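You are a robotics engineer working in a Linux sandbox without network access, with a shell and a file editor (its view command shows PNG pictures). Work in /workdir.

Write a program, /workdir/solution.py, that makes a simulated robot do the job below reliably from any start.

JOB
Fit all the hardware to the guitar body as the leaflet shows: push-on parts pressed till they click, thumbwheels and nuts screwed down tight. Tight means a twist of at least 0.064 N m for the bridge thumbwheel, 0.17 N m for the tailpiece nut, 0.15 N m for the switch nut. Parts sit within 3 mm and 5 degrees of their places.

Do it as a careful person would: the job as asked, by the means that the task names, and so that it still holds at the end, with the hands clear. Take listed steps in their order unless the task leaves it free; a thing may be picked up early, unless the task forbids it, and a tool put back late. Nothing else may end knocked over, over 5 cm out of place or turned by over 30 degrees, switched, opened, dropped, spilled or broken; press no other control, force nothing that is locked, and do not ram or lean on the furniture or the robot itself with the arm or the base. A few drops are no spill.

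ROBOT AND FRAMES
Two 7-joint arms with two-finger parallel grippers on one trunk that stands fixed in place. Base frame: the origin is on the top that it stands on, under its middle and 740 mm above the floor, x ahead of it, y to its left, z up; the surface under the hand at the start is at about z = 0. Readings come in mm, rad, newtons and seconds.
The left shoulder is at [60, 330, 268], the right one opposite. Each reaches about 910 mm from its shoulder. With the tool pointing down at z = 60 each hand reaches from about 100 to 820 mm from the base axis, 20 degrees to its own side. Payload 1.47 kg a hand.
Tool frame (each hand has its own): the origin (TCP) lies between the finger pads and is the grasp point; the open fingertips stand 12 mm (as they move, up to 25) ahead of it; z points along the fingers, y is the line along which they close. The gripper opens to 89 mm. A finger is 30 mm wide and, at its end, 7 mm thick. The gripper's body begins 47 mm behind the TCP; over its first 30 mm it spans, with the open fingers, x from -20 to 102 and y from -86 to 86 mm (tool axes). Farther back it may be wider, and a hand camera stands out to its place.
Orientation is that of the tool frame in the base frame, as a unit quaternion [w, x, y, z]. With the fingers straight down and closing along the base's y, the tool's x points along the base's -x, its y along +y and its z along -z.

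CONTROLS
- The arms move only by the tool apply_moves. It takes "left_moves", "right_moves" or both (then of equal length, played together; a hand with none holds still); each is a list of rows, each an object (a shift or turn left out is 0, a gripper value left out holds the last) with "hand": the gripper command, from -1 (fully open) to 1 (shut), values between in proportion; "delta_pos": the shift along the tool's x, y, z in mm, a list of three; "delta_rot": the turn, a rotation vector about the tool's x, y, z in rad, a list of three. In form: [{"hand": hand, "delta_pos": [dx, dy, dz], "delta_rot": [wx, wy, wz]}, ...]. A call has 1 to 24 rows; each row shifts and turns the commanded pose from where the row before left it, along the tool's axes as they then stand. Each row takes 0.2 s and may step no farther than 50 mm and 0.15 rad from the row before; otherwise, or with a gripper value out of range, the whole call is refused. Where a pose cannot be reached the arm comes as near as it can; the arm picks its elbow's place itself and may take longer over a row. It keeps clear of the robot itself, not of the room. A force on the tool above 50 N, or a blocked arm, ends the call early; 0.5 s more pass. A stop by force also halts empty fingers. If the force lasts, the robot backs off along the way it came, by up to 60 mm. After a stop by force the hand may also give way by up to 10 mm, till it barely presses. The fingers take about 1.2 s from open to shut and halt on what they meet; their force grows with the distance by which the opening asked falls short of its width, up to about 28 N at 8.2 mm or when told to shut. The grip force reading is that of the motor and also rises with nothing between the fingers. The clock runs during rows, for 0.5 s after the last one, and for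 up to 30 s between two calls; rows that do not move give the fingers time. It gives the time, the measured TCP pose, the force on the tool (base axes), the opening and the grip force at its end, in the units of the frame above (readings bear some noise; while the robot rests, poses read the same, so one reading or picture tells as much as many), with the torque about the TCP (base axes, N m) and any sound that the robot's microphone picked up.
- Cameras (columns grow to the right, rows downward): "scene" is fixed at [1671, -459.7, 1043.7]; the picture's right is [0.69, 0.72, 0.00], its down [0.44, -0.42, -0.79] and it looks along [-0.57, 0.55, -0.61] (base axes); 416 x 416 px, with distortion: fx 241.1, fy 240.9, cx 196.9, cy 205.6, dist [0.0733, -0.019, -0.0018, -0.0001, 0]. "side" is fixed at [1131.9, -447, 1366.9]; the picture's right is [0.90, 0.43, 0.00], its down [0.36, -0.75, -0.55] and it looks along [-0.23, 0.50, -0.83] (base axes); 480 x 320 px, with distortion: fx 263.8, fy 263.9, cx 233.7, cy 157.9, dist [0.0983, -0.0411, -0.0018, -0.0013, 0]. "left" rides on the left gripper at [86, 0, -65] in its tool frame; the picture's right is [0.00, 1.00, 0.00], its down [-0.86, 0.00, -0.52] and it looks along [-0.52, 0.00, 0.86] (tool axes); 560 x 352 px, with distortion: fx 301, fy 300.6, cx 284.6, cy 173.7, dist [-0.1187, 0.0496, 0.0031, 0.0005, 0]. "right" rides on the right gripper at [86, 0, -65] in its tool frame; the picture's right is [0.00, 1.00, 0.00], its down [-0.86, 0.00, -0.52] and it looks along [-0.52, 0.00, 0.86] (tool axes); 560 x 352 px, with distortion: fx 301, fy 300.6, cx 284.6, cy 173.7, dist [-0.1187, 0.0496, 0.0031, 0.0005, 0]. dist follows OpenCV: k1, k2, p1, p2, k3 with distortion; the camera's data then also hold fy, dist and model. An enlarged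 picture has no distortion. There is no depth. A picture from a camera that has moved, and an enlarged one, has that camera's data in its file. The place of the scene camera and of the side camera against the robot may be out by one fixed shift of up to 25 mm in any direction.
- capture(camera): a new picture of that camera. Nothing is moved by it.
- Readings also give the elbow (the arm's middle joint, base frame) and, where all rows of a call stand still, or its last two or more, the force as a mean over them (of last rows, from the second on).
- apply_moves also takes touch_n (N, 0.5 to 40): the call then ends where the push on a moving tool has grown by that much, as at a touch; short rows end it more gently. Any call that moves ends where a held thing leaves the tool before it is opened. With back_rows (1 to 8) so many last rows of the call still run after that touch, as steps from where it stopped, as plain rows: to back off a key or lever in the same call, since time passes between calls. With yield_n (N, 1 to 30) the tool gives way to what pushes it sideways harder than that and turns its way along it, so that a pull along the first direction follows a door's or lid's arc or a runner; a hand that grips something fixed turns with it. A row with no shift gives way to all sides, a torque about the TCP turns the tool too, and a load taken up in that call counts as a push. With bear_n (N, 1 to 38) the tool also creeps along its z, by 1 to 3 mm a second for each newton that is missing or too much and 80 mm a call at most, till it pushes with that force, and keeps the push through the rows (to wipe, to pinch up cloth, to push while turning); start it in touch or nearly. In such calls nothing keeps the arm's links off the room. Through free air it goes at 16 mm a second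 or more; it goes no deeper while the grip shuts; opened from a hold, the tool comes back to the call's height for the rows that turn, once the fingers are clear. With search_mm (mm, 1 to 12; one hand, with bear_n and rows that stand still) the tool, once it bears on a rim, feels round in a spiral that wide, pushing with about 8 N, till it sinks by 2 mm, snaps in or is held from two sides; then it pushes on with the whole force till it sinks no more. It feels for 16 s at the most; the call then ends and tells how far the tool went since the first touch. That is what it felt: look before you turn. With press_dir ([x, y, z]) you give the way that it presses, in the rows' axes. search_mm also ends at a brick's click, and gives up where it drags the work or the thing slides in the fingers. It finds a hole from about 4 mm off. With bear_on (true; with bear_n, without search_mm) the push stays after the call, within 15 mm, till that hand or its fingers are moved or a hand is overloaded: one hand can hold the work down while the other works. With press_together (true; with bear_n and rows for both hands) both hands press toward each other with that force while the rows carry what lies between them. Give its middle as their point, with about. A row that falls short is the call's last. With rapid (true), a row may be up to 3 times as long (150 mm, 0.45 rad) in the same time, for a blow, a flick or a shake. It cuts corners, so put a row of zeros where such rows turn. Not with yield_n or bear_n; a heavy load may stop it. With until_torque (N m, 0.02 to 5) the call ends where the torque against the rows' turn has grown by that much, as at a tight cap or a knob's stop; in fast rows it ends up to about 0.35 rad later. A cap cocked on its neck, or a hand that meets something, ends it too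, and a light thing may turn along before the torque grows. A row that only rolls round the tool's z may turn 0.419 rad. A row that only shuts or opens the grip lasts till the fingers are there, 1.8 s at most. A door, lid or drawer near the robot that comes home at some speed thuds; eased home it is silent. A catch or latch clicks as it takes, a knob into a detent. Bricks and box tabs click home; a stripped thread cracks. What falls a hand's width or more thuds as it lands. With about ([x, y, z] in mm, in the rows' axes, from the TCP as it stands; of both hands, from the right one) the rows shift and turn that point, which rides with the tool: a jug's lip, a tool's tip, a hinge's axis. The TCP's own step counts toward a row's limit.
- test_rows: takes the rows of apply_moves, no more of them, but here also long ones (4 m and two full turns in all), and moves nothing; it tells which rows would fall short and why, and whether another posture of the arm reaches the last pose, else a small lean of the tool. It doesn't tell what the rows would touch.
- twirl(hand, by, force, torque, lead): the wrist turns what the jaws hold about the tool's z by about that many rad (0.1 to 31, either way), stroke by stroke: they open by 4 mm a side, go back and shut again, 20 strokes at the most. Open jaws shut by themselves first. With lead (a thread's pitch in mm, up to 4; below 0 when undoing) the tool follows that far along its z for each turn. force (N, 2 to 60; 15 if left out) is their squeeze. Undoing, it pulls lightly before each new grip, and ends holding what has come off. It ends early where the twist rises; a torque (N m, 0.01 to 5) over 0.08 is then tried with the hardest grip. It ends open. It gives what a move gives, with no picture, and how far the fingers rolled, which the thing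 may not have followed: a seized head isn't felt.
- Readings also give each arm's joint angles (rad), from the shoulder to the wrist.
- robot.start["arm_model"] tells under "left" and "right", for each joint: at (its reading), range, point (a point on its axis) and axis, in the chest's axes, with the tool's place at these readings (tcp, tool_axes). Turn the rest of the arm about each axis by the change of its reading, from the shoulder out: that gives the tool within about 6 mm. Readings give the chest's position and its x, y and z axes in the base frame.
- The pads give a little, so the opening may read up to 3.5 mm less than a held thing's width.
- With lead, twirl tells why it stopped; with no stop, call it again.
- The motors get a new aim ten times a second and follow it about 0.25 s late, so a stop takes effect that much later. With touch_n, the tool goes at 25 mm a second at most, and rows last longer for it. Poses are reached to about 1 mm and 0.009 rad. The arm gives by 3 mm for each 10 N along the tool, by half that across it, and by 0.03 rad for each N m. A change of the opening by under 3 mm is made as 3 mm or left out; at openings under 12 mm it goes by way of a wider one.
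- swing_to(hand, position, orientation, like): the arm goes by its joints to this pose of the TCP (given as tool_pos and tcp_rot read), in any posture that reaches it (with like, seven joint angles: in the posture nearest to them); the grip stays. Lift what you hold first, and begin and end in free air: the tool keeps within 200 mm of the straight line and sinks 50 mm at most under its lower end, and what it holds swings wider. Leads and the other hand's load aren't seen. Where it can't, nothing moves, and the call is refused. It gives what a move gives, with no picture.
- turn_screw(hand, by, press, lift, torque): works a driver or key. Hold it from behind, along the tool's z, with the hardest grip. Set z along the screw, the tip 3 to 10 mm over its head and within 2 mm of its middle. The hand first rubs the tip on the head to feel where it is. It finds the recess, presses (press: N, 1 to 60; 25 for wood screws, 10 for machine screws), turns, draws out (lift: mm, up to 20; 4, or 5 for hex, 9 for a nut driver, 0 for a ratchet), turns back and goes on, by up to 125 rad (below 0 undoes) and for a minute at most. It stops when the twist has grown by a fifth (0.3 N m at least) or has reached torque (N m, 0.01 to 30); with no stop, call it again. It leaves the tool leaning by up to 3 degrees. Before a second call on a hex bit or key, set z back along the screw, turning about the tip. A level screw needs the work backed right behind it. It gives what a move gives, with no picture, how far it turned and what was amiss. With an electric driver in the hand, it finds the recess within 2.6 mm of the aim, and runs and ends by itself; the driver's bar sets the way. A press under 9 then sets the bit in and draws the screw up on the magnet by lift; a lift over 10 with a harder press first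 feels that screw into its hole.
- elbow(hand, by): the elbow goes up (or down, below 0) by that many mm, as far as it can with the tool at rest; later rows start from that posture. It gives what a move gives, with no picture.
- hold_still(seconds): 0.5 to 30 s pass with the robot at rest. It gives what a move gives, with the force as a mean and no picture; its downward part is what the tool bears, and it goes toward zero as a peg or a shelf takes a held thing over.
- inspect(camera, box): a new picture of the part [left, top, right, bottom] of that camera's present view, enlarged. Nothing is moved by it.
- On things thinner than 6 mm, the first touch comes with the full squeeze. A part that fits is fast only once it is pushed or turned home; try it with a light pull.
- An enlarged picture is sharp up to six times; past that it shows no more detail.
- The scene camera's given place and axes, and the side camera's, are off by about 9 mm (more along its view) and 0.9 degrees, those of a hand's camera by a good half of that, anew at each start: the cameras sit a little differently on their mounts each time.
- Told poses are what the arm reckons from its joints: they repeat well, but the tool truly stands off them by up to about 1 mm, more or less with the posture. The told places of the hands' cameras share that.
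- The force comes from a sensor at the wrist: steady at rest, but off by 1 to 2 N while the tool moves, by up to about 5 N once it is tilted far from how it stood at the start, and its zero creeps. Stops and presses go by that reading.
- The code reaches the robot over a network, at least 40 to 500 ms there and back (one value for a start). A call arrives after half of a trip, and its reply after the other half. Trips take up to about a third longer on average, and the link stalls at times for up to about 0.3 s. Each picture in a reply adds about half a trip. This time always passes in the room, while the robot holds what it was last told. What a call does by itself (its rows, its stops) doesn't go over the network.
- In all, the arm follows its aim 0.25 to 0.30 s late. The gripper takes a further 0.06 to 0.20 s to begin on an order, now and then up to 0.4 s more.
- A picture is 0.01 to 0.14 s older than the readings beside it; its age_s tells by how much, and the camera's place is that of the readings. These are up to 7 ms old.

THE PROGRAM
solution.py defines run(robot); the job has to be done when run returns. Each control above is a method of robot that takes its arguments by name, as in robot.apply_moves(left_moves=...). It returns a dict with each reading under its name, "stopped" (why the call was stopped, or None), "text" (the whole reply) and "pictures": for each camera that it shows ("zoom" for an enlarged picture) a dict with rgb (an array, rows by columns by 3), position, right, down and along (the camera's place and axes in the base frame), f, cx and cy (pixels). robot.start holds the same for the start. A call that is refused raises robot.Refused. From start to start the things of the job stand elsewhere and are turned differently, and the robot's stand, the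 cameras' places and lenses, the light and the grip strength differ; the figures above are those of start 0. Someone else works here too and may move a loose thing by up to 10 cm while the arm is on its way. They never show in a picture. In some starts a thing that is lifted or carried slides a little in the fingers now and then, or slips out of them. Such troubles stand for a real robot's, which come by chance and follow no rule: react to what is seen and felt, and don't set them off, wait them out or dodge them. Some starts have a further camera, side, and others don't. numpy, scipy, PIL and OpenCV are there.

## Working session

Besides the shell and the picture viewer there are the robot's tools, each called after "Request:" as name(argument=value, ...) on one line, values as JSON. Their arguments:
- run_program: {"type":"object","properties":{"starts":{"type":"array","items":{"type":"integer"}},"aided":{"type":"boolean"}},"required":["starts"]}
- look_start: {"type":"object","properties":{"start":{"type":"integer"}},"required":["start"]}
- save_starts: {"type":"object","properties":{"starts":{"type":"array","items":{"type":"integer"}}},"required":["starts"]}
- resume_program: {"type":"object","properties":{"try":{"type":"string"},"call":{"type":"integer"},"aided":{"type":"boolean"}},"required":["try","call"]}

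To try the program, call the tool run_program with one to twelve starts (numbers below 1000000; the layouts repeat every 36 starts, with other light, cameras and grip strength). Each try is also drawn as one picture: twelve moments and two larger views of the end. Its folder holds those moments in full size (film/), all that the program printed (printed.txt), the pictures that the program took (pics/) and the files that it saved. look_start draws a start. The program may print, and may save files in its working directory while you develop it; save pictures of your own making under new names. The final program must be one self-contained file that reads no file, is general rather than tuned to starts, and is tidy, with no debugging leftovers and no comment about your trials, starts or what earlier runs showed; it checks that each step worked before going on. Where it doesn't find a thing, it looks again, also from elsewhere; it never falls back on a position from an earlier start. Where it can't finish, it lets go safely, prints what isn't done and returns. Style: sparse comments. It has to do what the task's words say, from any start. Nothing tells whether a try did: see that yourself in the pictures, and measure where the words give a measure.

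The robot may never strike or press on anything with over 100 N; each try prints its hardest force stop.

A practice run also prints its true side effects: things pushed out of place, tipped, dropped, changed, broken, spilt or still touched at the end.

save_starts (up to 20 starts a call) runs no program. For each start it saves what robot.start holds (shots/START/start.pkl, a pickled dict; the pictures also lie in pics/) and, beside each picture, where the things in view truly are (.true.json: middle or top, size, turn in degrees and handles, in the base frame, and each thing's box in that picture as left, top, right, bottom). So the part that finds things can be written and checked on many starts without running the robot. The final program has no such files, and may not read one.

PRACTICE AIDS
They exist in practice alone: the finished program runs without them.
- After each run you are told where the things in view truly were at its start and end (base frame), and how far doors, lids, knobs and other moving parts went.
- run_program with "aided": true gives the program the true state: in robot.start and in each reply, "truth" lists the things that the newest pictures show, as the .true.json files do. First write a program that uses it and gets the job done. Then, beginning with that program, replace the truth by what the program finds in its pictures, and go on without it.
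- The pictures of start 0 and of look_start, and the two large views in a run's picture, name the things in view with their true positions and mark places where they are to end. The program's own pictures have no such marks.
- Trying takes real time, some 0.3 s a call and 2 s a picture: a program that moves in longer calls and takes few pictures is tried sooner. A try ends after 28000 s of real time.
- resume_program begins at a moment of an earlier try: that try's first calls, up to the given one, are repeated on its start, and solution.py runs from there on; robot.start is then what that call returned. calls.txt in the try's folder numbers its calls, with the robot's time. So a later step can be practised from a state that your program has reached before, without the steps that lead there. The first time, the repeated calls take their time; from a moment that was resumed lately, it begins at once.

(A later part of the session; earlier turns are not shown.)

```bash
cd /workdir && cat src/50_job.py
```

```text
# ---------------------------------------------------------------- the job

STATIONS = [(x, y) for y in (-360, 0, 360) for x in (410, 600)]
RELAYS, STRIP = ((-10, 84), (38, 80)), (21, 0)  # bare places on the guitar's top where a part can be set down
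CLEAR, LOOSE = 88, 46  # the heights that clear everything on the guitar and beside it
GAP = 6.5  # how much wider than a part the fingers come down
END = 10.2  # the width of a ring's end wall
AROUND = np.arange(24) * math.pi / 12
PROBES = raised(np.r_[[[0, 0]], circle(1.2, n=6)[[0, 3, 1, 4, 2, 5]], circle(2.3, n=9)], 0)


class Lost(Exception):
    pass


def grip_at(at, yaw, width, pitch=0.):
    """The tool's pose that has the fingertips at that point; their lower corner, if it is pitched."""
    R = down(yaw, pitch)
    return Pose(at - R @ [-15.5 * np.sign(pitch), 0, tip_depth(width)], R)


def lying_frame(kind, pose):
    """A level frame under a part that lies on its side, with x along its length."""
    along, middle = (pose.R[:, 0], kind.base / 2 * Z) if kind.period else (pose.R[:, 2], kind.middle)
    return flat(*pose(middle)[:2], kind.bottom(pose), heading(along))


def corner_grip(pose):
    """Takes the lying switch tip by the corner of the pads, so that pitching the hand stands it up."""
    return lying_frame(TIP, pose) @ grip_at([10, 0, 0.3], math.pi, TIP.width, -0.38)


def steep_grips(pose):
    """Takes a leaning ring with the pads' corners: by its sides if it stands on an end, else by an end's wall."""
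    ways, (x_up, y_up) = [], np.sign(pose.R[2, :2])
    for lean in (0.6, 0.85, 1.1):
        pitch = min(-0.05, lean - math.acos(pose.R[2, 2]))
        if abs(pose.R[2, 0]) > abs(pose.R[2, 1]):
            spots, yaw, width = [[x_up * x, 0, 1] for x in (5, 20)], (1 + x_up) * math.pi / 2, RING.width
        else:
            spots, yaw, width = [[x, y_up * (15 + 5 * pitch), 1] for x in (41, -41)], -y_up * math.pi / 2, END
        ways += [(lean, pose @ grip_at(spot, yaw, width, pitch), width) for spot in spots]
    return ways


def grips(kind, pose):
    """How far the fingers may stop short, and the ways to take the part: cost, the tool's pose and the width."""
    frame, width, hold, spare = pose, kind.width, kind.hold, 3.5 + max(0, -kind.hold)
    yaws, step = (0, math.pi) if kind.period or lying(pose) else AROUND, 11 if kind.period else 5.5
    if kind is GUARD:
        ways = [(x, math.pi) for x in (20, 26, 32, 38)] + [(x, 0) for x in (35, 41)]
        ways = [((x - 20) / 15, pose @ grip_at([x, -5.7, hold], yaw, width, 0.42), width) for x, yaw in ways]
        ends = [(4, pose @ grip_at([x, y, hold], yaw - 0.165, across, 0.42), across)
                for x, y, across in ((-20, 2.4, 36.5), (-38, 5.4, 30.5)) for yaw in (0, math.pi)]
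        return spare, ways + ends  # by its narrow end it can be taken to where there is room
    if kind is WASHER and upright(pose) and abs(pose.p[2] - PEG) > 4:  # level pads ride up over it, their corners don't
        return spare, [(0, pose @ grip_at(hold * Z, yaw, width, 0.3), width) for yaw in yaws]
    if steep(kind, pose):
        return spare, steep_grips(pose)
    if kind in PICKUPS and not upright(pose):
        frame, width, hold, spare = lying_frame(kind, pose) @ flat(0, 0, 0, math.pi / 2), 70, 6, 6
        if not lying(pose):
            return spare, [(0, frame @ grip_at(turn(yaw * Z) @ [-17, 0, 1], yaw, width, -0.3), width) for yaw in yaws]
    elif kind in (TAILPIECE, BRIDGE) and lying(pose):
        frame, width, hold = lying_frame(kind, pose), kind.base, kind.width - 4
    elif not kind.period and lying(pose):
        frame, hold, spare = lying_frame(kind, pose), 2, max(3.5, width / 2 - 4)
    elif not upright(pose):
        frames = [flat(*pose(kind.middle)[:2], kind.bottom(pose), yaw) for yaw in yaws]
        return spare, [(0, frame @ grip_at([-19, 0, 1], 0, width, -0.3), width) for frame in frames]
    ways = [(0.15 * i * i, frame @ grip_at(turn(yaw * Z) @ [i * step, 0, hold], yaw, width), width)
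            for yaw in yaws for i in (0, 1, -1, 2, -2)]
    if kind is RING:  # by one end, with a finger inside, to take it to where there is room
        ways += [(3, frame @ grip_at([x, 0, hold], yaw + math.pi / 2, END), END) for yaw in yaws for x in (41, -41)]
    return spare, ways


def clutter(view, kind, pose):
    """A measure of what else shows where the fingers of a grip would come down."""
    chart = Chart(view, pose(kind.middle), kind.radius + 45, pose(kind.middle)[2])
    own = cv2.fillConvexPoly(np.zeros(chart.edges.shape, np.uint8),
                             cv2.convexHull(chart.cast(pose(kind.points)).round().astype(np.int32)), 1)
    foreign = (chart.edges > 0.45) & (cv2.dilate(own, np.ones((5, 5))) == 0)
    points, strength = chart.grid[foreign], (chart.edges[foreign] - 0.45) / 0.5

    def measure(grip, width):
        x, y = np.abs((points - grip([0, 0, 20])) @ turn(heading(grip.R[:, 1]) * Z))[:, [1, 0]].T
        under = ((20 - x) / 4).clip(0, 1) * ((width / 2 + 21 - y) / 9).clip(0, 1) * (y > width / 2 - 2)
        return (strength * under).sum() / 40

    return measure


def by_leaflet(point):
    return point[0] < 320 and abs(point[1]) < 230


def clash(points, tool, *widths):
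    """How deep the points would stand in the fingers at these openings."""
    points = tool.inverse()(points)
    return max((1.5 - (points @ planes[:, :3].T + planes[:, 3]).max(1)).max(initial=0)
               for planes in (finger(side, width) for side in (1, -1) for width in widths))


def way_out(point, walls, radius):
    """The level shift that takes a thing of that radius from the point to more room, without meeting the walls."""
    lengths = np.arange(0, 49, 4)
    shifts = raised(circle(1, n=24), 0)[:, None] * lengths[:, None]
    room = KDTree(np.r_[walls, [point + 999]][:, :2]).query((point + shifts)[..., :2])[0].clip(0, radius + 16)
    squeeze = (min(radius, room[0, 0]) - np.minimum.accumulate(room, 1)).clip(0)
    return shifts.reshape(-1, 3)[(room - 5 * squeeze - 0.1 * np.abs(lengths - 16) - 99 * (lengths < 12)).argmax()]


class Job:
    def __init__(self, robot):
        self.robot = robot
        self.hands = Hand(robot, 'right'), Hand(robot, 'left')
        self.guitar, self.fitted, self.unsure = None, [], []
        self.first, self.patches, self.hint = {}, [], None
        self.emptied, self.doubted, self.shunned, self.snags, self.put_by = [], [], [], [], []

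    def use(self, hand):
        for other in self.hands:
            if other is not hand:
                other.park()
        return hand

    def hand_for(self, point, then=None):
        """The hand that reaches the point best; if both do, the one that reaches `then` best."""
        able = [hand for hand in self.hands if hand.reaches(point) and point[1] * hand.side > -140]
        goal = then if then is not None and able else point
        return self.use(min(able or self.hands, key=lambda hand: distance(hand.shoulder, goal)))

    # ---- looking

    def begin(self):
        self.park()
        for hand in self.hands:
            for attempt in range(3):
                if attempt or self.guitar is None:
                    self.guitar = rough_guitar([View(self.robot.capture(camera='scene')['pictures']['scene'])])
                guitar = calibrate(self.use(hand), self.guitar(TOP * Z))
                if guitar:
                    self.guitar = guitar
                    break
            else:
                raise Lost('the guitar body was not found')
            for station in STATIONS:
                if self.hands[station[1] > 0] is hand:
                    self.patches += self.scan(station) * (station[1] != 0)

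    def scan(self, station, shift=0, pitch=0.45):
        """The patches in two pictures round the station."""
        hand, middle, patches = self.use(self.hands[station[1] > 0]), np.add([*station, 4], [shift, 2 * shift, 0]), []
        hand.travel(hand.facing(middle, down(math.pi, pitch), 400))
        for centre in middle + np.outer([-105, 105], Y):
            view = self.covered(hand.zoom(centre + raised(oblong(250, 300), 0), 3), hand, self.fitted)
            first = self.first.setdefault(tuple(centre), view)
            for spot in (centre[:2] + [x, y] for x in (-55, 55) for y in (-105, 0, 105)):
                levels = self.levels([*spot, 0], 50)
                patches += [Patch(view, first, np.r_[spot, z]) for z in (8, TOP) if z in levels]
        return patches

    def find_guitar(self, hand):
        for yaw in (0, -0.7, 0.7):
            centre = self.guitar(TOP * Z)
            self.use(hand).travel(hand.facing(centre, down(math.pi + yaw, 0.45), 400))
            view = self.covered(hand.look(), hand, [])
            pose, support = align(GUITAR, [view], rough_guitar([view]), [15, 15, 0, 0, 0, 5], (24, 16, 10, 6, 3))
            note('find guitar', pose.p, round(support, 2))
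            if support > 0.45:
                self.guitar = pose
                return
        raise Lost('the guitar body is not to be seen')

    def covered(self, view, hand, seats):
        view.covers = view.covers + [(self.guitar @ seat.pose, seat.kind.planes, 1.5) for seat in seats]
        if hand.load:
            view.covers.append((hand.pose @ hand.held, hand.load.planes, 2.5))
        return view

    def sight_guitar(self, hand, views, seats):
        """The guitar's pose as this arm reckons it from where it stands, or None if it isn't where it was."""
        views = [self.covered(copy.copy(view), hand, seats) for view in views]
        moved, _ = align(GUITAR, views[:1], self.guitar, [5, 5, 0, 0, 0, 2], (24, 12, 6))
        pose, support = max((align(GUITAR, views, start, [2, 2, 0.3, 0, 0, 1], (8, 4, 3))
                             for start in (moved, self.guitar)), key=lambda f: f[1])
        note('guitar', pose.p, round(math.degrees(heading(pose.R[:, 0])), 2), 'support', round(support, 2))
        if support > 0.5:
            self.guitar = flat(*pose.p[:2], 0, heading(pose.R[:, 0]))
            return pose

    def sight_load(self, hand, view):
        """Checks how the part sits in the fingers."""
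        kind, axes = hand.load, turn((heading(hand.pose.R[:, 1]) - math.pi / 2) * Z)
        pose, spin = hand.pose @ hand.held, 2 * (kind is GUARD)

        def best(starts, spread, reaches):
            return max((align(kind.shape, [view], pose.nudged(np.r_[axes @ [x, 0, z], axes @ [0, pitch, 0]]),
                              spread, reaches, axes) for x, z, pitch in starts), key=lambda f: f[1])

        sunk, support = best([(0, 0, 0), (0, -5, 0)], [0.25, 1, 4, 0, 0.3, spin], (12, 6, 3))
        swung, better = best([(x, z, pitch) for x, z in ((0, 0), (0, -5), (5, 0), (-5, 0)) for pitch in (0, 20, -20)],
                             [4, 1, 4, 0, 8, spin], (20, 10, 5, 3))
        note('held', *[x for q, s in ((sunk, support), (swung, better)) for x in ((q.p - pose.p) @ hand.pose.R, round(turn_vector(q.R @ pose.R.T) @ hand.pose.R[:, 1], 2), round(s, 2))])
        moved = apart(swung, sunk) > 3 and better > support + (0.05 if kind.period else 0.12)
        hand.held = hand.pose.inverse() @ (swung if moved else sunk)
        if max(support, better) < 0.4:
            raise Trouble(f'the {kind.name} does not sit well in the fingers')

    def inside(self, point):
        """How far the point is within the guitar's outline."""
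        return cv2.pointPolygonTest(BODY.astype(np.float32), self.guitar.inverse()(point)[:2].tolist(), True)

    def levels(self, point, margin):
        """The heights at which something may lie near the point."""
        inside = self.inside(point)
        return BENCH_LEVELS * (inside < margin) + GUITAR_LEVELS * (inside > -margin)

    def free(self, kind, point):
        """Whether a loose part of that kind may be at this point."""
        local = self.guitar.inverse()(point)
        taken = [seat.pose.p for seat in self.fitted if seat.kind in [kind] + lookalikes(kind)]
        return (point[0] < 720 and abs(point[1]) < 600 and (point[0] > 288 or abs(point[1]) > 230)
                and all(distance(local[:2], place[:2]) > 9 for place in taken))

    def leads(self, kind):
        """Places to look at, the likeliest first, with the ways that the part may lie there and guesses at it."""
        hint, self.hint = self.hint, None
        if hint is not None:
            yield hint, kind.rolls, []
            for station in sorted(STATIONS, key=lambda station: distance(station, hint[:2]))[:3]:
                yield from self.ranked(kind, self.scan(station), kind.rolls, [], 2, 0.7)
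        yield from self.ranked(kind, self.patches, (0, 90) if kind in (TIP, BRIDGE) else (0,), self.emptied, 6)
        for shift, pitch in ((0, 0.45), (-15, 0.25), (20, 0.1)):
            self.find_guitar(self.hands[0])
            self.patches = [patch for station in STATIONS for patch in self.scan(station, shift, pitch)]
            self.emptied = []
            yield from self.ranked(kind, self.patches, kind.rolls, [], 8)

    def ranked(self, kind, patches, rolls, passed, count, least=0.33):
        def near(spot, others):
            return sum(distance(spot[:2], other[:2]) < 15 for other in others)

        doubted, chosen = [spot for other, spot in self.doubted if other is kind], []
        found = [(merit - 0.15 * near(pose(kind.middle), doubted) - 0.15 * by_leaflet(pose.p), pose, eye)
                 for merit, pose, eye in sightings(kind, patches, rolls)]
        for merit, pose, eye in sorted(found, key=lambda f: -f[0]):
            spot = pose(kind.middle) - kind.middle
            if merit > least and len(chosen) < count and self.free(kind, spot) and not near(spot, passed + chosen):
                chosen.append(spot)
                note('lead', kind.name, spot, round(merit, 2))
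                yield spot, rolls, [slid(kind, pose, eye, level) for level in self.levels(spot, 35)]

    def find(self, seat):
        for spot, rolls, guesses in self.leads(seat.kind):
            found = self.examine(seat, spot, rolls, guesses)
            if found:
                return found
            self.doubted.append((seat.kind, spot))
        raise Lost(f'no loose {seat.kind.name} is to be seen')

    def examine(self, seat, spot, rolls, guesses):
        """Looks at the spot from above and from a slant; gives the hand, the part's pose and the view from above."""
        kind, hand = seat.kind, self.hand_for(spot, self.guitar(seat.pose.p))
        hand.travel(hand.facing(spot, down(hand.azimuth(spot) + math.pi, 0.45), 260 + 1.2 * max(0, 420 - spot[0])))
        above = hand.zoom(spot + raised(circle(kind.radius + 40), 0), 0)
        masked = self.covered(copy.copy(above), hand, self.fitted)
        overhang = [(washer, WASHER.planes, 1.) for washer in washer_near(above, kind, spot)]
        masked.covers += overhang
        rated = [found for found in candidates(kind, masked, spot, 25, rolls, guesses) if self.free(kind, found[1].p)]
        note('above', [(round(m, 2), p(kind.middle).round()) for m, p in rated[:3]])
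< truncated lines 275-412 >
...in(RELAYS, key=lambda at: sum(distance(self.guitar([*at, TOP]), spot) < 24 for spot in left))
        if kind.period and (upright(pose) or kind not in PICKUPS):
            topple = lying(pose) and kind is not RING
            spot, yaw, roll = (STRIP, math.pi / 2, 0.7 * np.sign(pose.R[2, 1])) if topple else (relay, 0, 0)
            ways = [(0, self.guitar @ flat(*spot, TOP, yaw + half) @ kind.resting(roll)) for half in (0, math.pi)]
        else:
            axis = unit(held.R[:, 2] * [1, 0, 1])
            held = Pose(held(kind.middle) - axis * kind.height / 2, np.c_[Y, np.cross(axis, Y), axis])
            rolls = {0: 0, 0.55: 20 if kind is TIP else 0.5, math.pi / 2: 3, 1.8: 4, 2: 4.5}
            ways = [(cost, self.guitar @ flat(*relay, TOP, yaw) @ kind.resting(way * roll))
                    for roll, cost in rolls.items() for way in (1, -1) for yaw in AROUND[::12 if kind.period else 1]]
        tips, rated = raised(oblong(31, 1), tip_depth(kind.width)), []
        for cost, rest in ways:
            tool = rest @ held.inverse()
            if tool.R[2, 2] < 0 and -0.5 < tool.R[2, 0] < 0.89:
                cost += hand.strain(corner_grip(rest)) if lying(rest) else 0  # the grip that will stand it up
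                rated.append((cost + hand.strain(tool) + max(0, TOP - tool(tips)[:, 2].min()) / 5, tool))
        return min(rated, key=lambda r: r[0], default=(99, None))

    def set_down(self, hand):
        kind, pose = hand.load, hand.pose @ hand.held
        tool = self.stand(hand, kind, pose, hand.held)[1]
        if not tool:
            raise Trouble(f'the {kind.name} cannot be set down as it is held')
        self.carry(hand, tool)
        if not self.sight_guitar(hand, [hand.look()], self.fitted):
            self.find_guitar(hand)
        tool = self.stand(hand, kind, pose, hand.held)[1]
        if apart(hand.pose, Pose([*tool.p[:2], hand.pose.p[2]], tool.R)) > 8:
            self.carry(hand, tool)
        hand.go(tool.shifted(12 * Z))
        hand.feel(tool.shifted(-3 * Z))
        hand.bear(0.5)
        note('set down', kind.bottom(hand.pose @ hand.held))
        self.hint = np.r_[(hand.pose @ hand.held)(kind.middle)[:2], TOP]
        self.put_by.append(self.hint)
        self.release(hand)
        hand.go(hand.pose.shifted(-22 * hand.pose.R[:, 2] * (kind.period > 0 and lying(pose))), step=4)
        hand.rise(CLEAR + 35 - hand.pose.p[2])

    def release(self, hand):
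        hand.open_to(hand.width + 7)
        hand.load = None

    def placing(self, hand, seat):
        """The seat's pose in the guitar's frame, turned as suits the hand."""
        back = hand.held.inverse()
        spots = [seat.pose @ flat(0, 0, 0, yaw) for yaw in np.arange(0, 6.2, seat.kind.period or math.pi / 12)]
        return min(spots, key=lambda spot: hand.strain(self.guitar @ spot @ back))

    def can_fit(self, hand, seat):
        tool = self.guitar @ self.placing(hand, seat) @ hand.held.inverse()
        nearer = hand.side * self.guitar(seat.pose.p)[1] >= 0
        lean = {TIP: 1.35, GUARD: 0.6, WASHER: 0.6}.get(seat.kind, 0.3)
        across = hand.span > seat.kind.width - 8
        return across and -tool.R[2, 2] > math.cos(lean) and hand.stretch(tool) < REACH + (45 if nearer else -10)

    def fetch(self, seat):
        """Gets the part into a hand that can fit it, by way of the guitar's top if need be."""
        for _ in range(4):
            hand, pose, view = self.find(seat)
            self.pick(hand, seat.kind, pose, view)
            if self.can_fit(hand, seat):
                return hand
            self.set_down(hand)
        raise Trouble(f'no grip on the {seat.kind.name} suits its place')

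    # ---- fitting

    def insert(self, hand, seat):
        """Puts the held part onto its post; gives the seat's pose as this arm reckons it."""
        kind, spot, guitar = seat.kind, self.placing(hand, seat), self.guitar

        def tool(z):
            return guitar @ spot.shifted((z - seat.home) * Z) @ hand.held.inverse()

        for attempt in range(4):
            self.carry(hand, tool(CLEAR))
            both = np.r_[(hand.pose @ hand.held)(kind.points), (guitar @ spot)(kind.points)]
            views = [hand.look(), hand.zoom(both, 10)]
            self.sight_load(hand, views[1])
            if not self.can_fit(hand, seat):
                raise Trouble(f'the {kind.name} has turned in the fingers')
            guitar = self.sight_guitar(hand, views, self.fitted)
            if not guitar:
                self.find_guitar(hand)
                guitar = self.guitar
            if apart(hand.pose, tool(CLEAR)) > 15:
                continue
            # The switch tip would stand only loosely on its lever, so it is pushed home while it is held.
            if self.probe(hand, seat, tool(0), guitar.p[2]) and (kind is not TIP or self.push(hand) or attempt > 1):
                return guitar @ spot
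        raise Trouble(f'the {kind.name} does not go onto its post')

    def probe(self, hand, seat, base, level):
        """Feels round till the part sinks onto its post. The tool's pose `base` puts it at the guitar's `level`."""
        def height():
            return seat.kind.bottom(hand.pose @ hand.held) - level

        def lower(offset):
            if hand.go(hand.pose.shifted(max(0, top + 2 - height()) * Z), base.shifted(offset + (top + 3) * Z)):
                raise Trouble(f'the {seat.kind.name} was stopped above its post')
            hand.feel(base.shifted(offset + (seat.home - 2) * Z))
            note('probe', offset[:2], 'off', ((hand.pose.p - base.p) @ turn(heading(hand.pose.R[:, 1]) * Z - math.pi / 2 * Z))[:2] * [-1, 1], 'proud', round(height() - seat.rests, 1))

        top, goal, hand.heard = seat.meets, seat.rests + 2, False
        hand.go(base.shifted((top + 9) * Z))
        if top - seat.rests < 6:  # it sinks so little that the post's top has to be felt first
            lower(4 * base.R[:, 1])
            hand.bear(0)
            if seat.kind is TIP:  # what it hangs lower than it seemed, it is farther along the line of sight
                sight = hand.pose(hand.held.p) - hand.pose(CAMERA.p)
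                base = base.shifted(np.clip(height() - top, -3, 5) * (sight / sight[2] - Z))
            top, goal = max(top, height()), height() - 1.5
        for offset in PROBES:
            lower(offset)
            before = math.inf
            while goal - 0.5 < height() < before - 1 and not hand.heard:
                before = height()
                hand.bear(12 if seat.kind is TIP else 6)
                if goal - 0.5 < height() < before - 1:
                    hand.bear(0)
                    hand.feel(hand.pose.shifted((seat.home - 2 - height()) * Z))
                note('  eased', round(height() - seat.rests, 1))
            lowest = height()
            hand.bear(0)
            if abs(hand.width - hand.span) > 4:
                raise Trouble(f'the {seat.kind.name} slipped from the fingers')
            if min(lowest, height()) < max(goal, (2 * seat.rests + seat.meets) / 3) or hand.heard:
                return True
        return False

    def push(self, hand):
        """Pushes the held part down; gives whether it clicked or sank past its catch, so that it must not be lifted."""
        start = hand.pose.p[2]
        for force in (10, 17, 24, 31, 39):
            if hand.heard or start - hand.pose.p[2] > 7 or hand.bear(force):
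                break
        sank = start - hand.pose.p[2]
        note('pushed', force, 'heard', hand.heard, 'sank', round(sank, 1))
        hand.bear(1)
        return hand.heard or sank > 2.5

    def screw(self, hand, seat, place, proud):
        """Turns the part down till the twist is reached."""
        kind = seat.kind

        def effort(yaw):
            return hand.strain(Pose(place.p, down(yaw))) + apart(hand.pose, Pose(hand.pose.p, down(yaw))) / 200

        yaw = min(np.arange(0, 6.2, 0.1), key=effort)
        grip = grip_at(place.p + (proud + kind.hold) * Z, yaw, kind.width)
        hand.open_to(kind.width + 7)
        hand.glide(grip.shifted(max(0, hand.pose.p[2] - grip.p[2]) * Z))
        hand.feel(grip, 3)
        hand.shut()
        if abs(hand.width - kind.width) > 4:
            return False
        hand.bear(4)
        left = 2 * math.pi * (proud + 2.5)
        while left > 1:
            reply = self.robot.twirl(hand=hand.name, by=min(left, 25), force=20, torque=seat.torque, lead=1)
            stopped = hand.read(reply)
            if stopped:
                return 'torque' in stopped
            left -= max(1, reply['fingers rolled'])
        return False

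    def press(self, hand, seat, place, proud):
        """Pushes the part home with the fingertips; gives whether it clicked, if it is to, and how proud it feels."""
        kind = seat.kind
        gap = {RING: 42, WASHER: 17}.get(kind, 0)
        yaws = heading(place.R[:, 0]) + np.arange(0, 6.2, math.pi if kind.period else math.pi / 12)
        tool = min((grip_at(place(kind.height * Z), yaw, gap) for yaw in yaws), key=hand.strain)
        hand.glide(tool.shifted(max(proud + 15, hand.pose.p[2] - tool.p[2]) * Z))
        hand.open_to(gap)
        if hand.feel(tool.shifted((proud + 6) * Z), 5) or not hand.feel(tool.shifted(-4 * Z)):
            return False, math.inf
        for force in (13, 23, 33, 40) if seat.clicks else (9,):
            if hand.bear(force) or hand.heard:
                break
        note('pressed', force, 'heard', hand.heard, 'proud', round(hand.pose.p[2] - tool.p[2], 1))
        hand.bear(0)
        return hand.heard or not seat.clicks, hand.pose.p[2] - tool.p[2]

    def withdraw(self, hand, seat):
        hand.rise(max(CLEAR + 26, seat.rests + seat.kind.height + 50) - hand.pose.p[2])

    def check(self, hand, seat):
        """The seat's pose and how far the part stands proud of it, as seen; None if the part isn't there."""
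        self.withdraw(hand, seat)
        hand.open_to(60)
        view = hand.look()
        guitar = self.sight_guitar(hand, [view], self.fitted + [seat])
        if not guitar:
            self.find_guitar(hand)
            guitar, view = self.guitar, hand.zoom((self.guitar @ seat.pose)(seat.kind.points), 20)
        place = guitar @ seat.pose
        if seat.kind is RING:
            self.covered(view, hand, [s for s in self.fitted if s.kind is not RING])
        pose, support = max((align(seat.kind.shape, [view], place.shifted(z * Z), [0.1, 0.1, 3, 0, 0, 0], (6, 3))
                             for z in (0, 4, 8)), key=lambda f: f[1])
        note('check', 'proud', (pose.p - place.p), 'support', round(support, 2), 'colour', round(seat.kind.likeness([view], pose), 2))
        return (place, pose.p[2] - place.p[2]) if support > 0.45 else None

    def fit_part(self, seat):
        hand = self.fetch(seat)
        place = self.insert(hand, seat)
        proud = seat.kind.bottom(hand.pose @ hand.held) - place.p[2]
        self.release(hand)
        self.hint = np.r_[place.p[:2], TOP]
        if not self.fasten(hand, seat, place, proud):
            self.unsure.append(seat)
        self.fitted.append(seat)
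        self.hint, self.shunned = None, []

    def fasten(self, hand, seat, place, proud):
        """Screws or presses the part down; gives whether it is felt and seen to be home."""
        heard = hand.heard
        for _ in range(3):
            felt = math.inf
            if seat.torque:
                if not hand.reaches(place.p, 70):  # far across, the upper arm would sink onto the leaflet's stand
                    hand, place = self.change_hands(hand, seat, place)
                fast = self.screw(hand, seat, place, max(0, proud))
            elif not seat.clicks and proud < 2:
                fast = True
            else:
                if not hand.reaches(place.p):
                    hand, place = self.change_hands(hand, seat, place)
                self.withdraw(hand, seat)
                hand.heard = heard
                fast, felt = self.press(hand, seat, place, max(0, proud))
                heard = hand.heard
            seen = self.check(hand, seat)
            if not seen and not (fast and (seat.torque or seat.clicks)):
                raise Trouble(f'the {seat.kind.name} is not on its place')
            place, proud = seen or (place, 0)
            if fast and min(proud, felt + 1) < 2.5:
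                return True
        return False

    def revisit(self, seat):
        """Presses a part once more: a loose part that lay on it may be gone by now."""
        try:
            hand, place = self.come_over(seat, self.guitar @ seat.pose)
            hand.heard = False
            if self.fasten(hand, seat, place, 2):
                self.unsure.remove(seat)
        except Trouble as trouble:
            print(f'Leaving it: {trouble}.')
            self.recover()

    def change_hands(self, hand, seat, place):
        if hand.side * place.p[1] >= 0:
            return hand, place
        self.withdraw(hand, seat)
        return self.come_over(seat, place)

    def come_over(self, seat, place):
        """Brings the nearer hand over the seat; gives it, and the seat's pose as its arm reckons it."""
        hand = self.hand_for(place.p)
        hand.travel(Pose([*place.p[:2], CLEAR + 26], down(hand.azimuth(place.p) + math.pi)))
        return hand, (self.check(hand, seat) or [place])[0]

    def recover(self):
        """Leaves both hands empty and clear."""
        for hand in self.hands:
            if hand.load and abs(hand.width - hand.span) < 4:
                try:
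                    self.set_down(hand)
                except (Lost, Trouble) as trouble:
                    print(f'Letting go: {trouble}.')
                    hand.feel(hand.pose.shifted(-hand.load.bottom(hand.pose @ hand.held) * Z), 3)
            if hand.load:
                point = (hand.pose @ hand.held).p
                self.hint, hand.load = np.r_[point[:2], TOP if self.inside(point) > 0 else 4], None
            if hand.pose.p[2] < CLEAR + 26:
                hand.open_to(hand.width + 7)
                hand.rise(CLEAR + 26 - hand.pose.p[2])

    def park(self):
        for hand in self.hands:
            hand.park()

    def work(self, seats):
        self.begin()
        for seat in seats:
            note('==', seat.kind.name, seat.pose.p)
            for attempt in range(14):
                try:
                    self.fit_part(seat)
                    break
                except Trouble as trouble:
                    print(f'Trying again: {trouble}.')
                    self.recover()
                if attempt % 5 == 4 and self.hint is not None:
                    self.doubted += [(seat.kind, self.hint)] * 2
                    self.hint = None
            else:
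                raise Lost(f'the {seat.kind.name} could not be fitted')
            for earlier in self.fitted[-3:-1]:
                if earlier in self.unsure and earlier.clicks:
                    self.revisit(earlier)
```

```bash
cd /workdir && cat src/20_hand.py src/30_models.py src/90_run.py; cat mk.sh nt.sh log.sh
```

```text
# ---------------------------------------------------------------- hands

DOWN = np.diag([-1., 1., -1.])
CAMERA = Pose([86, 0, -65], np.array([[0, 1, 0], [-.8565, 0, -.5162], [-.5162, 0, .8565]]).T)
BULK = np.array([[x, y, z] for x, y, z in ((-20, 86, -47), (60, 86, -47), (115, 25, -70), (0, 60, -250), (-50, 0, -250))
                 for y in (y, -y)])
GIVE = np.array([[0.45, 0, 0.25], [0, 0.4, 0], [0.25, 0, 0.77]])  # mm / N: outward, across, up
WRIST, REACH, CRUISE = -247 * Z, 595, 165


class Trouble(Exception):
    pass


def down(yaw, pitch=0.):
    """Fingers down, the camera on the side opposite to `yaw`; `pitch` raises the camera."""
    return turn(yaw * Z) @ turn(pitch * Y) @ DOWN


def plumb(pose):
    """Fingers down, closing along the same line as at that pose."""
    return down(heading(pose.R[:, 1]) - math.pi / 2)


def tip_depth(width):
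    """How far the fingertips stand ahead of the TCP at this opening."""
    return float(np.interp(width, [0, 12, 24, 35, 45, 56, 67, 78, 89],
                           [24, 24.6, 24.7, 24.2, 23.3, 21.6, 19.1, 16, 12]))


def finger_ends(width):
    """The edges of the pads and shells at the ends of both fingers, in the tool's frame."""
    end = tip_depth(width)
    layers = [(oblong(29, 100, 2.4, (0, end - 50.7)), (0, 2)), (oblong(31, 100, 2.2, (0, end - 50)), (2, 7))]
    return Shape([np.array([[x, side * (width / 2 + y), z] for x, z in outline for y in span])
                  for side in (1, -1) for outline, span in layers], step=0.7, keep=lambda p: p[2] > end - 14)


@functools.lru_cache
def finger(side, width):
    """The faces of a body round one whole finger, in the tool's frame."""
    return faces([[x, side * (width / 2 + y), tip_depth(width) - back] for x in (15.5, -15.5)
                  for y, back in ((0, 0), (7, 0), (14, 12), (0, 70), (22, 70))])


class Hand:
    def __init__(self, robot, name):
        self.robot, self.name = robot, name
        self.side = 1 if name == 'left' else -1
        self.model = {k: np.array(v) for k, v in robot.start['arm_model'][name].items()}
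        self.chest = Pose(robot.start['chest position'], np.array(robot.start['chest axes']).T)
        self.shoulder = self.chest(self.model['point'][0])
        self.mount, self.white, self.heard = Pose(), np.ones(3), False
        self.load, self.held, self.span, self.zero = None, Pose(), 0., np.zeros(3)
        self.read(robot.start)
        self.lens = self.look()

    def read(self, reply):
        w, x, y, z = reply[self.name + '_tcp_rot']
        self.pose = Pose(reply[self.name + '_tool_pos'], Rotation.from_quat([x, y, z, w]).as_matrix())
        self.force, self.moment = np.array(reply[self.name + '_wrist_force']), np.array(reply[self.name + '_moment'])
        self.joints = np.array(reply[self.name + '_joint angles'])
        self.width = reply[self.name + '_grip_width']
        self.heard |= 'snap' in reply['text'] or 'click' in reply['text']
        return reply['stopped']

    def azimuth(self, point):
        return heading(np.subtract(point, self.shoulder))

    def roll(self, pose):
        """The wrist's angle from the middle of its range, for a tool that points roughly down."""
        return wrap(heading(pose.R[:, 0] + np.cross(Z, pose.R[:, 1])) - self.azimuth(pose.p))

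    def stretch(self, pose):
        """The distance from the shoulder to the wrist joint."""
        d = (pose(WRIST) - self.shoulder) @ pose.R
        return math.hypot(d[2], math.hypot(d[0], d[1]) - 76)

    def reaches(self, point, spare=0):
        return self.stretch(Pose([*point[:2], 90], DOWN)) < REACH - spare

    def strain(self, pose):
        """How awkward the pose is for the wrist and the elbow, and how near to the leaflet's stand."""
        roll = abs(self.roll(pose))
        x, y, z = pose(BULK).T
        stand = np.minimum(345 - 0.36 * z - x, 280 - np.abs(y + 20)).clip(0).max()
        stand += max(0, math.hypot(*pose.R[:2, 2]) - 0.5) * max(0, 510 - pose(WRIST)[0])  # a low forearm
        return 0.05 * roll ** 2 + 30 * max(0, roll - 2.6) + max(0, self.stretch(pose) - REACH) / 10 + stand / 20

    def eased(self, pose):
        """The pose, drawn toward the shoulder as far as a bent elbow needs."""
        while self.stretch(pose) > REACH:
            pose = pose.shifted(5 * unit(self.shoulder - pose(WRIST)))
        return pose

    def posture(self, pose):
        """Joint angles that reach the pose with the elbow up, and by how many mm they miss it."""
        m = self.model

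        def error(q):
            tool = Pose(m['tcp'], m['tool_axes'].T)
            for i in reversed(range(7)):
                R = turn(unit(m['axis'][i]) * (q[i] - m['at'][i]))
                tool = Pose(m['point'][i] - R @ m['point'][i], R) @ tool
            tool = self.chest @ tool
            return np.r_[tool.p - pose.p, 200 * turn_vector(tool.R @ pose.R.T), 3 * q[2], q[4]]

        low, high = m['range'].T + [[0.1], [-0.1]]
        best = min((least_squares(error, [-self.azimuth(pose.p), 0, 0, 1.8, 0, 1.3, q], bounds=(low, high), max_nfev=40)
                    for q in (-2, 0, 2)), key=lambda s: s.cost)
        return best.x.tolist(), np.linalg.norm(best.fun[:6])

    def rows(self, rows, **options):
        return self.read(self.robot.apply_moves(**{self.name + '_moves': rows}, **options))

    def go(self, *poses, step=40., **options):
        """Straight through the poses; returns why it stopped short, if it did."""
        rows, last = [], self.pose
        for pose in poses:
            spin = turn_vector(last.R.T @ pose.R)
            n = max(1, math.ceil(distance(pose.p, last.p) / step), math.ceil(np.linalg.norm(spin) / 0.145))
            for i in range(n):
                shift = (pose.p - last.p) @ last.R @ turn(spin * i / n) / n
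                rows.append({'delta_pos': shift.tolist(), 'delta_rot': (spin / n).tolist()})
            last = pose
        for i in range(0, len(rows), 24):
            stopped = self.rows(rows[i:i + 24], **options)
            if stopped:
                return stopped

    def rise(self, by):
        goal = self.pose.shifted(by * Z)
        if self.go(goal) and not self.load:
            self.go(goal)

    def glide(self, goal):
        """Straight to the pose, with the wrist turning the way that keeps it within its range."""
        start = self.pose
        spin = self.roll(goal) + self.azimuth(goal.p) - self.roll(start) - self.azimuth(start.p)
        lean = turn_vector(turn(-spin * Z) @ goal.R @ start.R.T)
        n = max(1, math.ceil(distance(goal.p, start.p) / 39), math.ceil(math.hypot(spin, np.linalg.norm(lean)) / 0.135))
        stopped = self.go(*(Pose(start.p + s * (goal.p - start.p), turn(s * spin * Z) @ turn(s * lean) @ start.R)
                            for s in np.arange(1, n + 1) / n))
        if stopped or apart(self.pose, goal) > 12:
            raise Trouble(f'the {self.name} hand was stopped on its way ({stopped})')

    def feel(self, goal, step=1.5):
        """Gently to the pose, or as far as a touch; returns whether it touched."""
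        self.zero = self.force
        return self.go(goal, step=step, touch_n=4)

    def bear(self, force):
        """Pushes straight down with that force, as the arm gives sideways too; returns why it stopped, if it did."""
        axes = turn(self.azimuth(self.pose.p) * Z)
        for _ in range(4):
            excess = self.force - self.zero - force * Z
            if np.linalg.norm(excess) < 2:
                break
            shift = (0.52 + 0.33 * self.pose.R[2, 2] ** 2) * axes @ GIVE @ axes.T @ excess  # stiffer as it leans
            n = math.ceil(np.linalg.norm(shift) / 3)
            stopped = self.rows([{'delta_pos': (shift @ self.pose.R / n).tolist()}] * n + [{}])
            if stopped:
                return stopped

    def contact(self):
        """Where a fingertip stands on something, from the moment that a push gives."""
        self.bear(0)
        force, moment, tip = self.force, self.moment, self.pose.R[:, 2] * tip_depth(self.width)
        point = self.pose.p + tip
        self.bear(8)
        force, moment = self.force - force, 1000 * (self.moment - moment)
        self.bear(0)
        point += np.cross(Z, moment - np.cross(tip, force)) / max(force[2], 3)
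        note('contact', point, self.pose.inverse()(point), force)
        return point

    def travel(self, goal):
        """Up, across by the joints, and down."""
        if distance(self.pose.p[:2], goal.p[:2]) > 60 or apart(Pose(goal.p, self.pose.R), goal) > 40:
            if self.pose.p[2] < CRUISE - 5:
                self.rise(CRUISE - self.pose.p[2])
            self.swing(Pose([*goal.p[:2], max(goal.p[2], CRUISE)], goal.R))
        if apart(self.pose, goal) > 2:
            self.go(goal)
        if apart(self.pose, goal) > 5:
            raise Trouble(f'the {self.name} hand was stopped on its way')

    def swing(self, goal):
        x, y, z, w = Rotation.from_matrix(goal.R).as_quat().tolist()
        try:
            self.read(self.robot.swing_to(hand=self.name, position=goal.p.tolist(), orientation=[w, x, y, z],
                                          like=self.posture(goal)[0]))
        except self.robot.Refused:
            raise Trouble(f'the {self.name} hand finds no way to {goal.p.round()}')

    def open_to(self, width):
        self.rows([{'hand': float(np.clip(1 - width / 44.5, -1, 1))}])

    def shut(self):
        self.rows([{'hand': 1.}])

    def view(self, picture):
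        return View(picture, self.mount, [(self.pose, finger(side, self.width), 1.5) for side in (1, -1)], self.white)

    def look(self):
        return self.view(self.robot.capture(camera=self.name)['pictures'][self.name])

    def zoom(self, points, margin=6.):
        """An enlarged picture of the points, with that many mm of room around them."""
        lens = self.lens
        lens.camera = self.pose @ CAMERA @ self.mount
        points = np.reshape(points, (-1, 3))
        uv = lens.project(points)
        low, high = uv.min(0), uv.max(0)
        scale = lens.scale(points.mean(0))
        half = (high - low) / 2 + margin * scale
        half = np.clip((half / lens.size).max(), scale / 8, None).clip(1 / 12, 0.49) * lens.size
        centre = np.clip((low + high) / 2, half, lens.size - half)
        box = np.r_[centre - half, centre + half].round().astype(int).tolist()
        return self.view(self.robot.inspect(camera=self.name, box=box)['pictures']['zoom'])

    def park(self):
        spot = Pose([380, 430 * self.side, 260], down(math.pi + 0.3 * self.side))
        if apart(self.pose, spot) > 20:
            self.travel(spot)

    def facing(self, point, R, away):
        """The tool's pose that has the point in the middle of the picture, that far away."""
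        return self.eased(Pose(point - R @ CAMERA([0, -0.1 * away, away]), R))


def apart(a, b):
    return distance(a.p, b.p) + 100 * np.linalg.norm(turn_vector(a.R.T @ b.R))


# ---------------------------------------------------------------- the guitar and its hardware (mm)

TOP = 42.
BODY = curve([176, 35.3, 164.4, 37.1, 157.9, 43.3, 159.4, 51.3, 166.4, 59.2, 184.4, 66, 200.5, 75, 208.7, 83.4,
              207, 93.3, 196.6, 105.7, 180.1, 116.2, 159.1, 124.5, 136.4, 127.2, 110, 125.1, 83.6, 119.2, 60.5, 111.5,
              37.4, 109.1, 17.6, 111.2, -2.2, 117.5, -22.1, 127.9, -45, 139.3, -71.5, 147.6, -101.2, 151.7,
              -129.1, 147.2, -151.8, 137.1, -171.6, 120.3, -188.2, 95.9, -200.3, 68.1, -206.8, 36.8, -209.3, 3.7,
              -210.1, -32.7, -205.9, -64.1, -197.6, -90.7, -183.3, -116.2, -161.9, -136.7, -138.3, -150.2,
              -114.4, -153.8, -88, -150.1, -65.2, -142.4, -45.8, -131.4, -25.7, -120.2, -2.2, -113.2, 20.9, -111.6,
              44, -113.6, 66.9, -118.7, 93.4, -122.8, 119.9, -122.4, 142.8, -119.3, 156.9, -113, 165, -104.7,
              166.7, -95.4, 160.1, -88.1, 147.9, -76.5, 137.9, -66.7, 133.6, -58.4, 136.4, -49.1, 143, -40.8,
              151.2, -36.7, 162.8, -35.5, 176, -35.7], 420, closed=False)
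PLATE = curve([-43.9, 20.7, -49.9, 20, -54.7, 16.4, -59, 12.7, -59.7, 7.4, -57.4, 1.2, -52.6, -3.7, -47.6, -6.3,
               -29.5, -12.9, -9, -19.5, 10.4, -25.1, 26.2, -29.5, 39.8, -31.9, 51.6, -32.3, 64, -31.3, 72.9, -28.8,
               76.9, -25.3, 79, -19.7, 78.8, -14.1, 76.1, -6.3, 70.4, 2.8, 62.8, 11.9, 57, 16.7, 50.1, 19.5,
               42.1, 20.7], 80, closed=False)
CAVITIES, POTS = (-26, 68), ((-158, -82), (-132, -121), (-100, -87), (-72, -122))
SWITCH = (128, 90)
GUITAR = Shape(
    [lathe((2.35, 43), (2.35, 61.7), (1.45, 63.1), at=(-76, v)) for v in (37, -37)]
    + [lathe((2.9, 43), (2.9, 63.5), (1.8, 65.2), at=(-124, v)) for v in (41, -41)]
    + [lathe((3, 44), (3, 54.3), (2, 55.8), at=pot) for pot in POTS]
    + [lathe((2.5, 50), (2.5, 55.6), (1.6, 57), at=(u, -78)) for u in (12, 92)]
    + [lathe((5.5, 44), (5.5, 52), at=SWITCH), lathe((3.6, 52), (3.6, 58), at=SWITCH),
       lathe((2, 58), (2, 68.8), (1.27, 70), at=SWITCH)],
    [raised(oblong(w, h, at=(u, 0)), z) for u in CAVITIES for w, h, z in ((40.5, 72, 41.55), (6.8, 20.8, 26.4))]
    + [raised(circle(1.85, (u, v), 8), 26.4) for u in (120, 162) for v in (18, -18)],
    [raised(BODY, 40.73)], step=2.)


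def bulk():
    """Points all over the guitar's top, its sides and its posts."""
    grid = np.mgrid[-210:210:4., -155:155:4.].reshape(2, -1).T
    top = [(u, v) for u, v in grid if cv2.pointPolygonTest(BODY.astype(np.float32), (u, v), False) > 0
           and all(abs(u - cavity) > 20 or abs(v) > 36 for cavity in CAVITIES) and (u < 105 or abs(v) > 28)]
    return np.r_[raised(top, TOP - 3), prism(BODY, 10, 25), GUITAR.P[GUITAR.P[:, 2] > TOP]]


SOLID = bulk()


def bores(r, height, *places):
    """The two mouths of holes that go right through."""
    return [raised(circle(r, (x, 0))[::way], z) for x in places for z, way in ((height, 1), (0, -1))]


def row(length, y, z):
    return np.array([[x, y, z] for x in np.linspace(-length / 2, length / 2, 9)])


class Kind:
    """A sort of part. Its frame has the origin under its middle, z up and x along its length.

    The fingers close across `width` with their tips at the height `hold`; `skin` is where its colour shows.
    It is looked for rolled about its x by up to `roll` degrees."""

    def __init__(self, name, colour, solids, loops, skin, width, hold, period=0., roll=90):
        self.name, self.colour, self.skin, self.width, self.hold, self.period = name, colour, skin, width, hold, period
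        self.rolls = range(0, roll + 1, 30)
        self.shape = Shape(solids, loops, step=2. if period else 1.)
        self.points = np.concatenate(solids)
        self.planes = faces(self.points)
        self.base, self.height = solids[0][:, 2].max(), self.points[:, 2].max()
        self.radius = np.linalg.norm(self.points[:, :2], axis=1).max()
        self.middle = self.height / 2 * Z

    def resting(self, roll):
        """Its pose on a level top when rolled about its x."""
        R = turn(roll * X)
        return Pose([0, -(R @ self.middle)[1], -(self.points @ R[2]).min()], R)

    def bottom(self, pose):
        return pose(self.points)[:, 2].min()

    def likeness(self, views, pose):
        """How well the colour at that place suits it, from 0 to 1."""
        def seen_in(view):
            r, g, b = view.colours(pose(skin)).T + 4
            tint = np.array([np.median(r + g + b) / 3 / view.grey, np.percentile(g / r, 25), np.median((g - b) / r)])
            return math.exp(-(((tint - tint.clip(*np.transpose(colour))) / [0.15, 0.07, 0.08]) ** 2).sum())

        skin, colour, least = self.skin, self.colour, 0.
        if colour is CHROME and pose.R[2, 2] < 0:  # its flat underside mirrors whatever is above
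            least = 1.
        elif colour in (BLACK, ORANGE) and pose.R[2, 2] < -0.8:  # from above, its flat underside may glare
            return max(0.5 * (len(views) == 1), *map(seen_in, views))
        elif colour is BRASS and tilted(pose):
            colour = DULL_BRASS
        elif self in PICKUPS and not upright(pose):
            skin, colour, least = skin * [1, 1, 0], BASE_PLATE, 0.85 if lying(pose) else 0.6
        # Glare spoils single views of metal and of black, and makes them look like cream or orange.
        return max(least, (np.mean if colour in (CREAM, ORANGE) else max)([seen_in(view) for view in views]))


def rim(r, z):
    return raised(circle(r + 0.01), z + 0.01)


def knob(name, colour):
    body = lathe((10.95, 0), (11, 15.1), (10.85, 15.5), (10.5, 15.8), (7.4, 17.5), (3.9, 18.6), (0.3, 19))
    return Kind(name, colour, [body], [rim(3.3, 0)[::-1]], np.r_[rim(7.5, 13), rim(4, 15)], 22.7, 3.6, roll=180)


def pickup(name, colour):
    bobbins = [prism(oblong(70, 18.7, 9.35, (0, y)), 21, 27.3) for y in (9.5, -9.5)]
    poles = [raised(circle(2.55, (x, y), 8), 27.4) for x in range(-25, 26, 10) for y in (9.45, -9.45)]
    return Kind(name, colour, [prism(oblong(68, 36), 0, 21), prism(oblong(69, 36.4), 0, 3)] + bobbins, poles,
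                np.concatenate([row(50, y, 27) for y in (-15.5, -3.5, 3.5, 15.5)]), 38.1, 18, math.pi, 180)


# Colours, as bounds on the lightness against the surroundings, on green / red and on (green - blue) / red.
BLACK, DARK = [(0, .45), (.65, 9), (-9, .25)], [(0, 1.), (.65, 9), (-9, .13)]
CREAM, CHROME = [(1.2, 9), (.8, 9), (-9, .25)], [(.6, 9), (.75, 9), (-9, .15)]
BRASS, ORANGE = [(.5, 9), (.68, 1.4), (-9, 9)], [(.3, 9), (.42, .62), (.3, 9)]
DULL_BRASS, BASE_PLATE = [(.1, 9)] + BRASS[1:], [(0, 9), (.45, 1.1), (.33, 9)]
RED, MAROON, ANY = [(0, 9), (0, .4), (-9, .2)], [(0, 9), (0, .75), (-9, .12)], [(-9, 9)] * 3

WHEEL = Kind('thumbwheel', BRASS, [lathe((11.1, 0), (10.75, 7.5))], bores(2.8, 7.5, 0), rim(7, 7.4), 22.5, 2)
NUT = Kind('tailpiece nut', CHROME, [lathe((11.05, 0), (11.2, 9.9), (9, 13.1), (4.6, 15.2), (0.3, 16))],
           [rim(9, 13.1), rim(3.3, 0)[::-1]], np.r_[rim(7, 13), rim(4, 14)], 22.7, 2.5, roll=180)
COLLAR = Kind('switch nut', DARK, [lathe((12.15, 0), (12.2, 7.9))], bores(6.05, 7.9, 0), rim(9, 7.8), 24.3, 2.3)
WASHER = Kind('switch washer', CREAM, [lathe((17.4, 0), (17.4, 2))], bores(6.1, 2, 0), rim(13, 2), 34.8, -3, roll=60)
TIP = Kind('switch tip', RED, [lathe((5.3, 0), (6.2, 2.7), (6.2, 15.2), (4.45, 19.1), (0.3, 19.4))],
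           [rim(2.4, 0)[::-1]], np.r_[rim(2.5, 7), rim(2.5, 13)], 12.2, 8, roll=180)
HOLDER = Kind('holder', DARK, [lathe((9.9, 0), (9.9, 4.3))], bores(6.5, 4.3, 0), rim(8.2, 4), 20, 1)
POST = Kind('post', DARK, [lathe((9.1, 0), (9.1, 10)), lathe((5, 10), (5, 15))], [rim(5, 10)], rim(7, 10), 18, 1)
TAILPIECE = Kind('tailpiece', DARK, [prism(oblong(103.1, 18.4, 8.8), 0, 13.3)], bores(4.1, 13.3, -41, 41),
                 row(64, 0, 12), 18.7, 3.6, math.pi)
SADDLES = [prism(oblong(8.5, 6.5, at=(x, 0)), 10.2, 14.6) for x in np.linspace(-26, 26, 6)]
BRIDGE = Kind('bridge', ANY, [prism(oblong(89.3, 13.6, 5.3), 0, 10.2)] + SADDLES,
              bores(3.1, 10.2, -37, 37) + [raised(oblong(61, 9.3), 10.21)], row(60, 0, 6), 13.9, 3, math.pi)
RING = Kind('pickup ring', CREAM, [prism(oblong(91.7, 49.9, 3.3), 0, 7.75)],
            [raised(oblong(71.4, 39.5), 7.75), raised(oblong(71.4, 39.5)[::-1], 0)],
            raised(oblong(82, 44.7, 4), 7.5), 49.9, 2, math.pi)
GUARD = Kind('pickguard', MAROON, [prism(PLATE, 0, 3.7)], bores(3.15, 3.7, -40, 40),
             np.r_[row(90, 10, 3), row(60, -6, 3) + 20 * X], 53, -5, 2 * math.pi, 30)
BLACK_KNOB, ORANGE_KNOB = knob('black knob', BLACK), knob('orange knob', ORANGE)
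BLACK_PICKUP, CREAM_PICKUP = PICKUPS = pickup('black pickup', DARK), pickup('cream pickup', CREAM)
LOOKALIKES = ((WHEEL, NUT, COLLAR, BLACK_KNOB, ORANGE_KNOB, HOLDER, POST), (TAILPIECE, BRIDGE), PICKUPS)
LARGE = (TAILPIECE, BRIDGE, RING, GUARD, *PICKUPS)


class Seat:
    """A part's place on the guitar, and the heights of its underside where it meets its post,
    where it comes to rest on it and where it is home."""

    def __init__(self, kind, at, meets, rests, home, torque=0., clicks=False):
        self.kind, self.torque, self.clicks = kind, torque, clicks
        self.meets, self.rests, self.home = meets, rests, home
        self.pose = flat(*at, home, math.pi / 2 if kind.period == math.pi else 0)


LEAFLET = ([Seat(WHEEL, (-76, v), 63.1, 45.7, 42.6, torque=0.09) for v in (37, -37)]
           + [Seat(TAILPIECE, (-124, 0), 65.2, 42.4, 42.4)]
           + [Seat(NUT, (-124, v), 65.2, 60.3, 55.5, torque=0.22) for v in (41, -41)]
           + [Seat(BRIDGE, (-76, 0), 63.1, 51.2, 51.2)]
           + [Seat(kind, (u, 0), TOP, 27.5, 26.3, clicks=True)
              for kind, u in zip((CREAM_PICKUP, BLACK_PICKUP), CAVITIES)]
           + [Seat(RING, (u, 0), 53.6, 43.3, 41.9, clicks=True) for u in CAVITIES]
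           + [Seat(GUARD, (52, -78), 57, 52, 50, clicks=True), Seat(WASHER, SWITCH, 70, 53, 42.2),
              Seat(COLLAR, SWITCH, 70, 50.4, 44.3, torque=0.2), Seat(TIP, SWITCH, 70, 67, 60.3, clicks=True)]
           + [Seat(kind, pot, 55.8, 47, 44.6, clicks=True)
              for kind, pot in zip([BLACK_KNOB] * 2 + [ORANGE_KNOB] * 2, POTS)])


def run(robot):
    job = Job(robot)
    for step in (lambda: job.work(LEAFLET), job.recover, job.park):
        try:
            step()
        except (Lost, Trouble, robot.Refused) as trouble:
            print(f'Stopping: {trouble}.')
    left = [f'{seat.kind.name} may not be fully home' for seat in job.unsure]
    left += [f'{seat.kind.name} not fitted' for seat in LEAFLET if seat not in job.fitted]
    print('Not done: ' + '; '.join(left) + '.' if left else 'All the hardware is fitted.')
#!/bin/bash
# mk.sh 'python settings' [dev files]: dev build; mk.sh alone: final build
cd /workdir
if [ $# -eq 0 ]; then cat src/*.py | grep -v '^ *note(' > solution.py
else S="$1"; shift; (cat src/*.py dev/spy.py; echo "ONLY=None; VERBOSE=True"; echo "$S"; cat dev/main.py "$@") > solution.py; fi
python3 -m py_compile solution.py
#!/bin/bash
# nt.sh RUN from to [grep -v pattern]: notes only
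awk -v a=$2 -v b=$3 '{ if (match($0,/#[0-9]+/)) n=substr($0,RSTART+1,RLENGTH-1)+0; if (n>=a && n<=b) print }' /workdir/runs/$1/out.txt | grep -v '^  #' | sed -E 's/array//g; s/ +/ /g; s/\[ /[/g' | grep -v "${4:-zzzz}" | cut -c1-140
#!/bin/bash
# log.sh RUN from to : calls and notes between call numbers
f=$(ls -d /workdir/runs/*$1* | head -1)/out.txt
awk -v a=$2 -v b=$3 '{ if (match($0,/#[0-9]+/)) n=substr($0,RSTART+1,RLENGTH-1)+0; if (n>=a && n<=b) print }' $f | sed -E "s/apply_moves /mv/; s/swing_to /sw/; s/\{'position[^}]*\}//; s/, 'press_dir[^]]*\]//; s/ t=[0-9]+//; s/ Mz=[-0-9.]+//; s/ g=0\.[0-9]//; s/ e=[-0-9./]+//; s/\{'touch_n': 4\}/T/; s/array//g; s/ +/ /g; s/, /,/g" | sed -E "s/\['stops so far[^]]*\]//" | cut -c1-200
```

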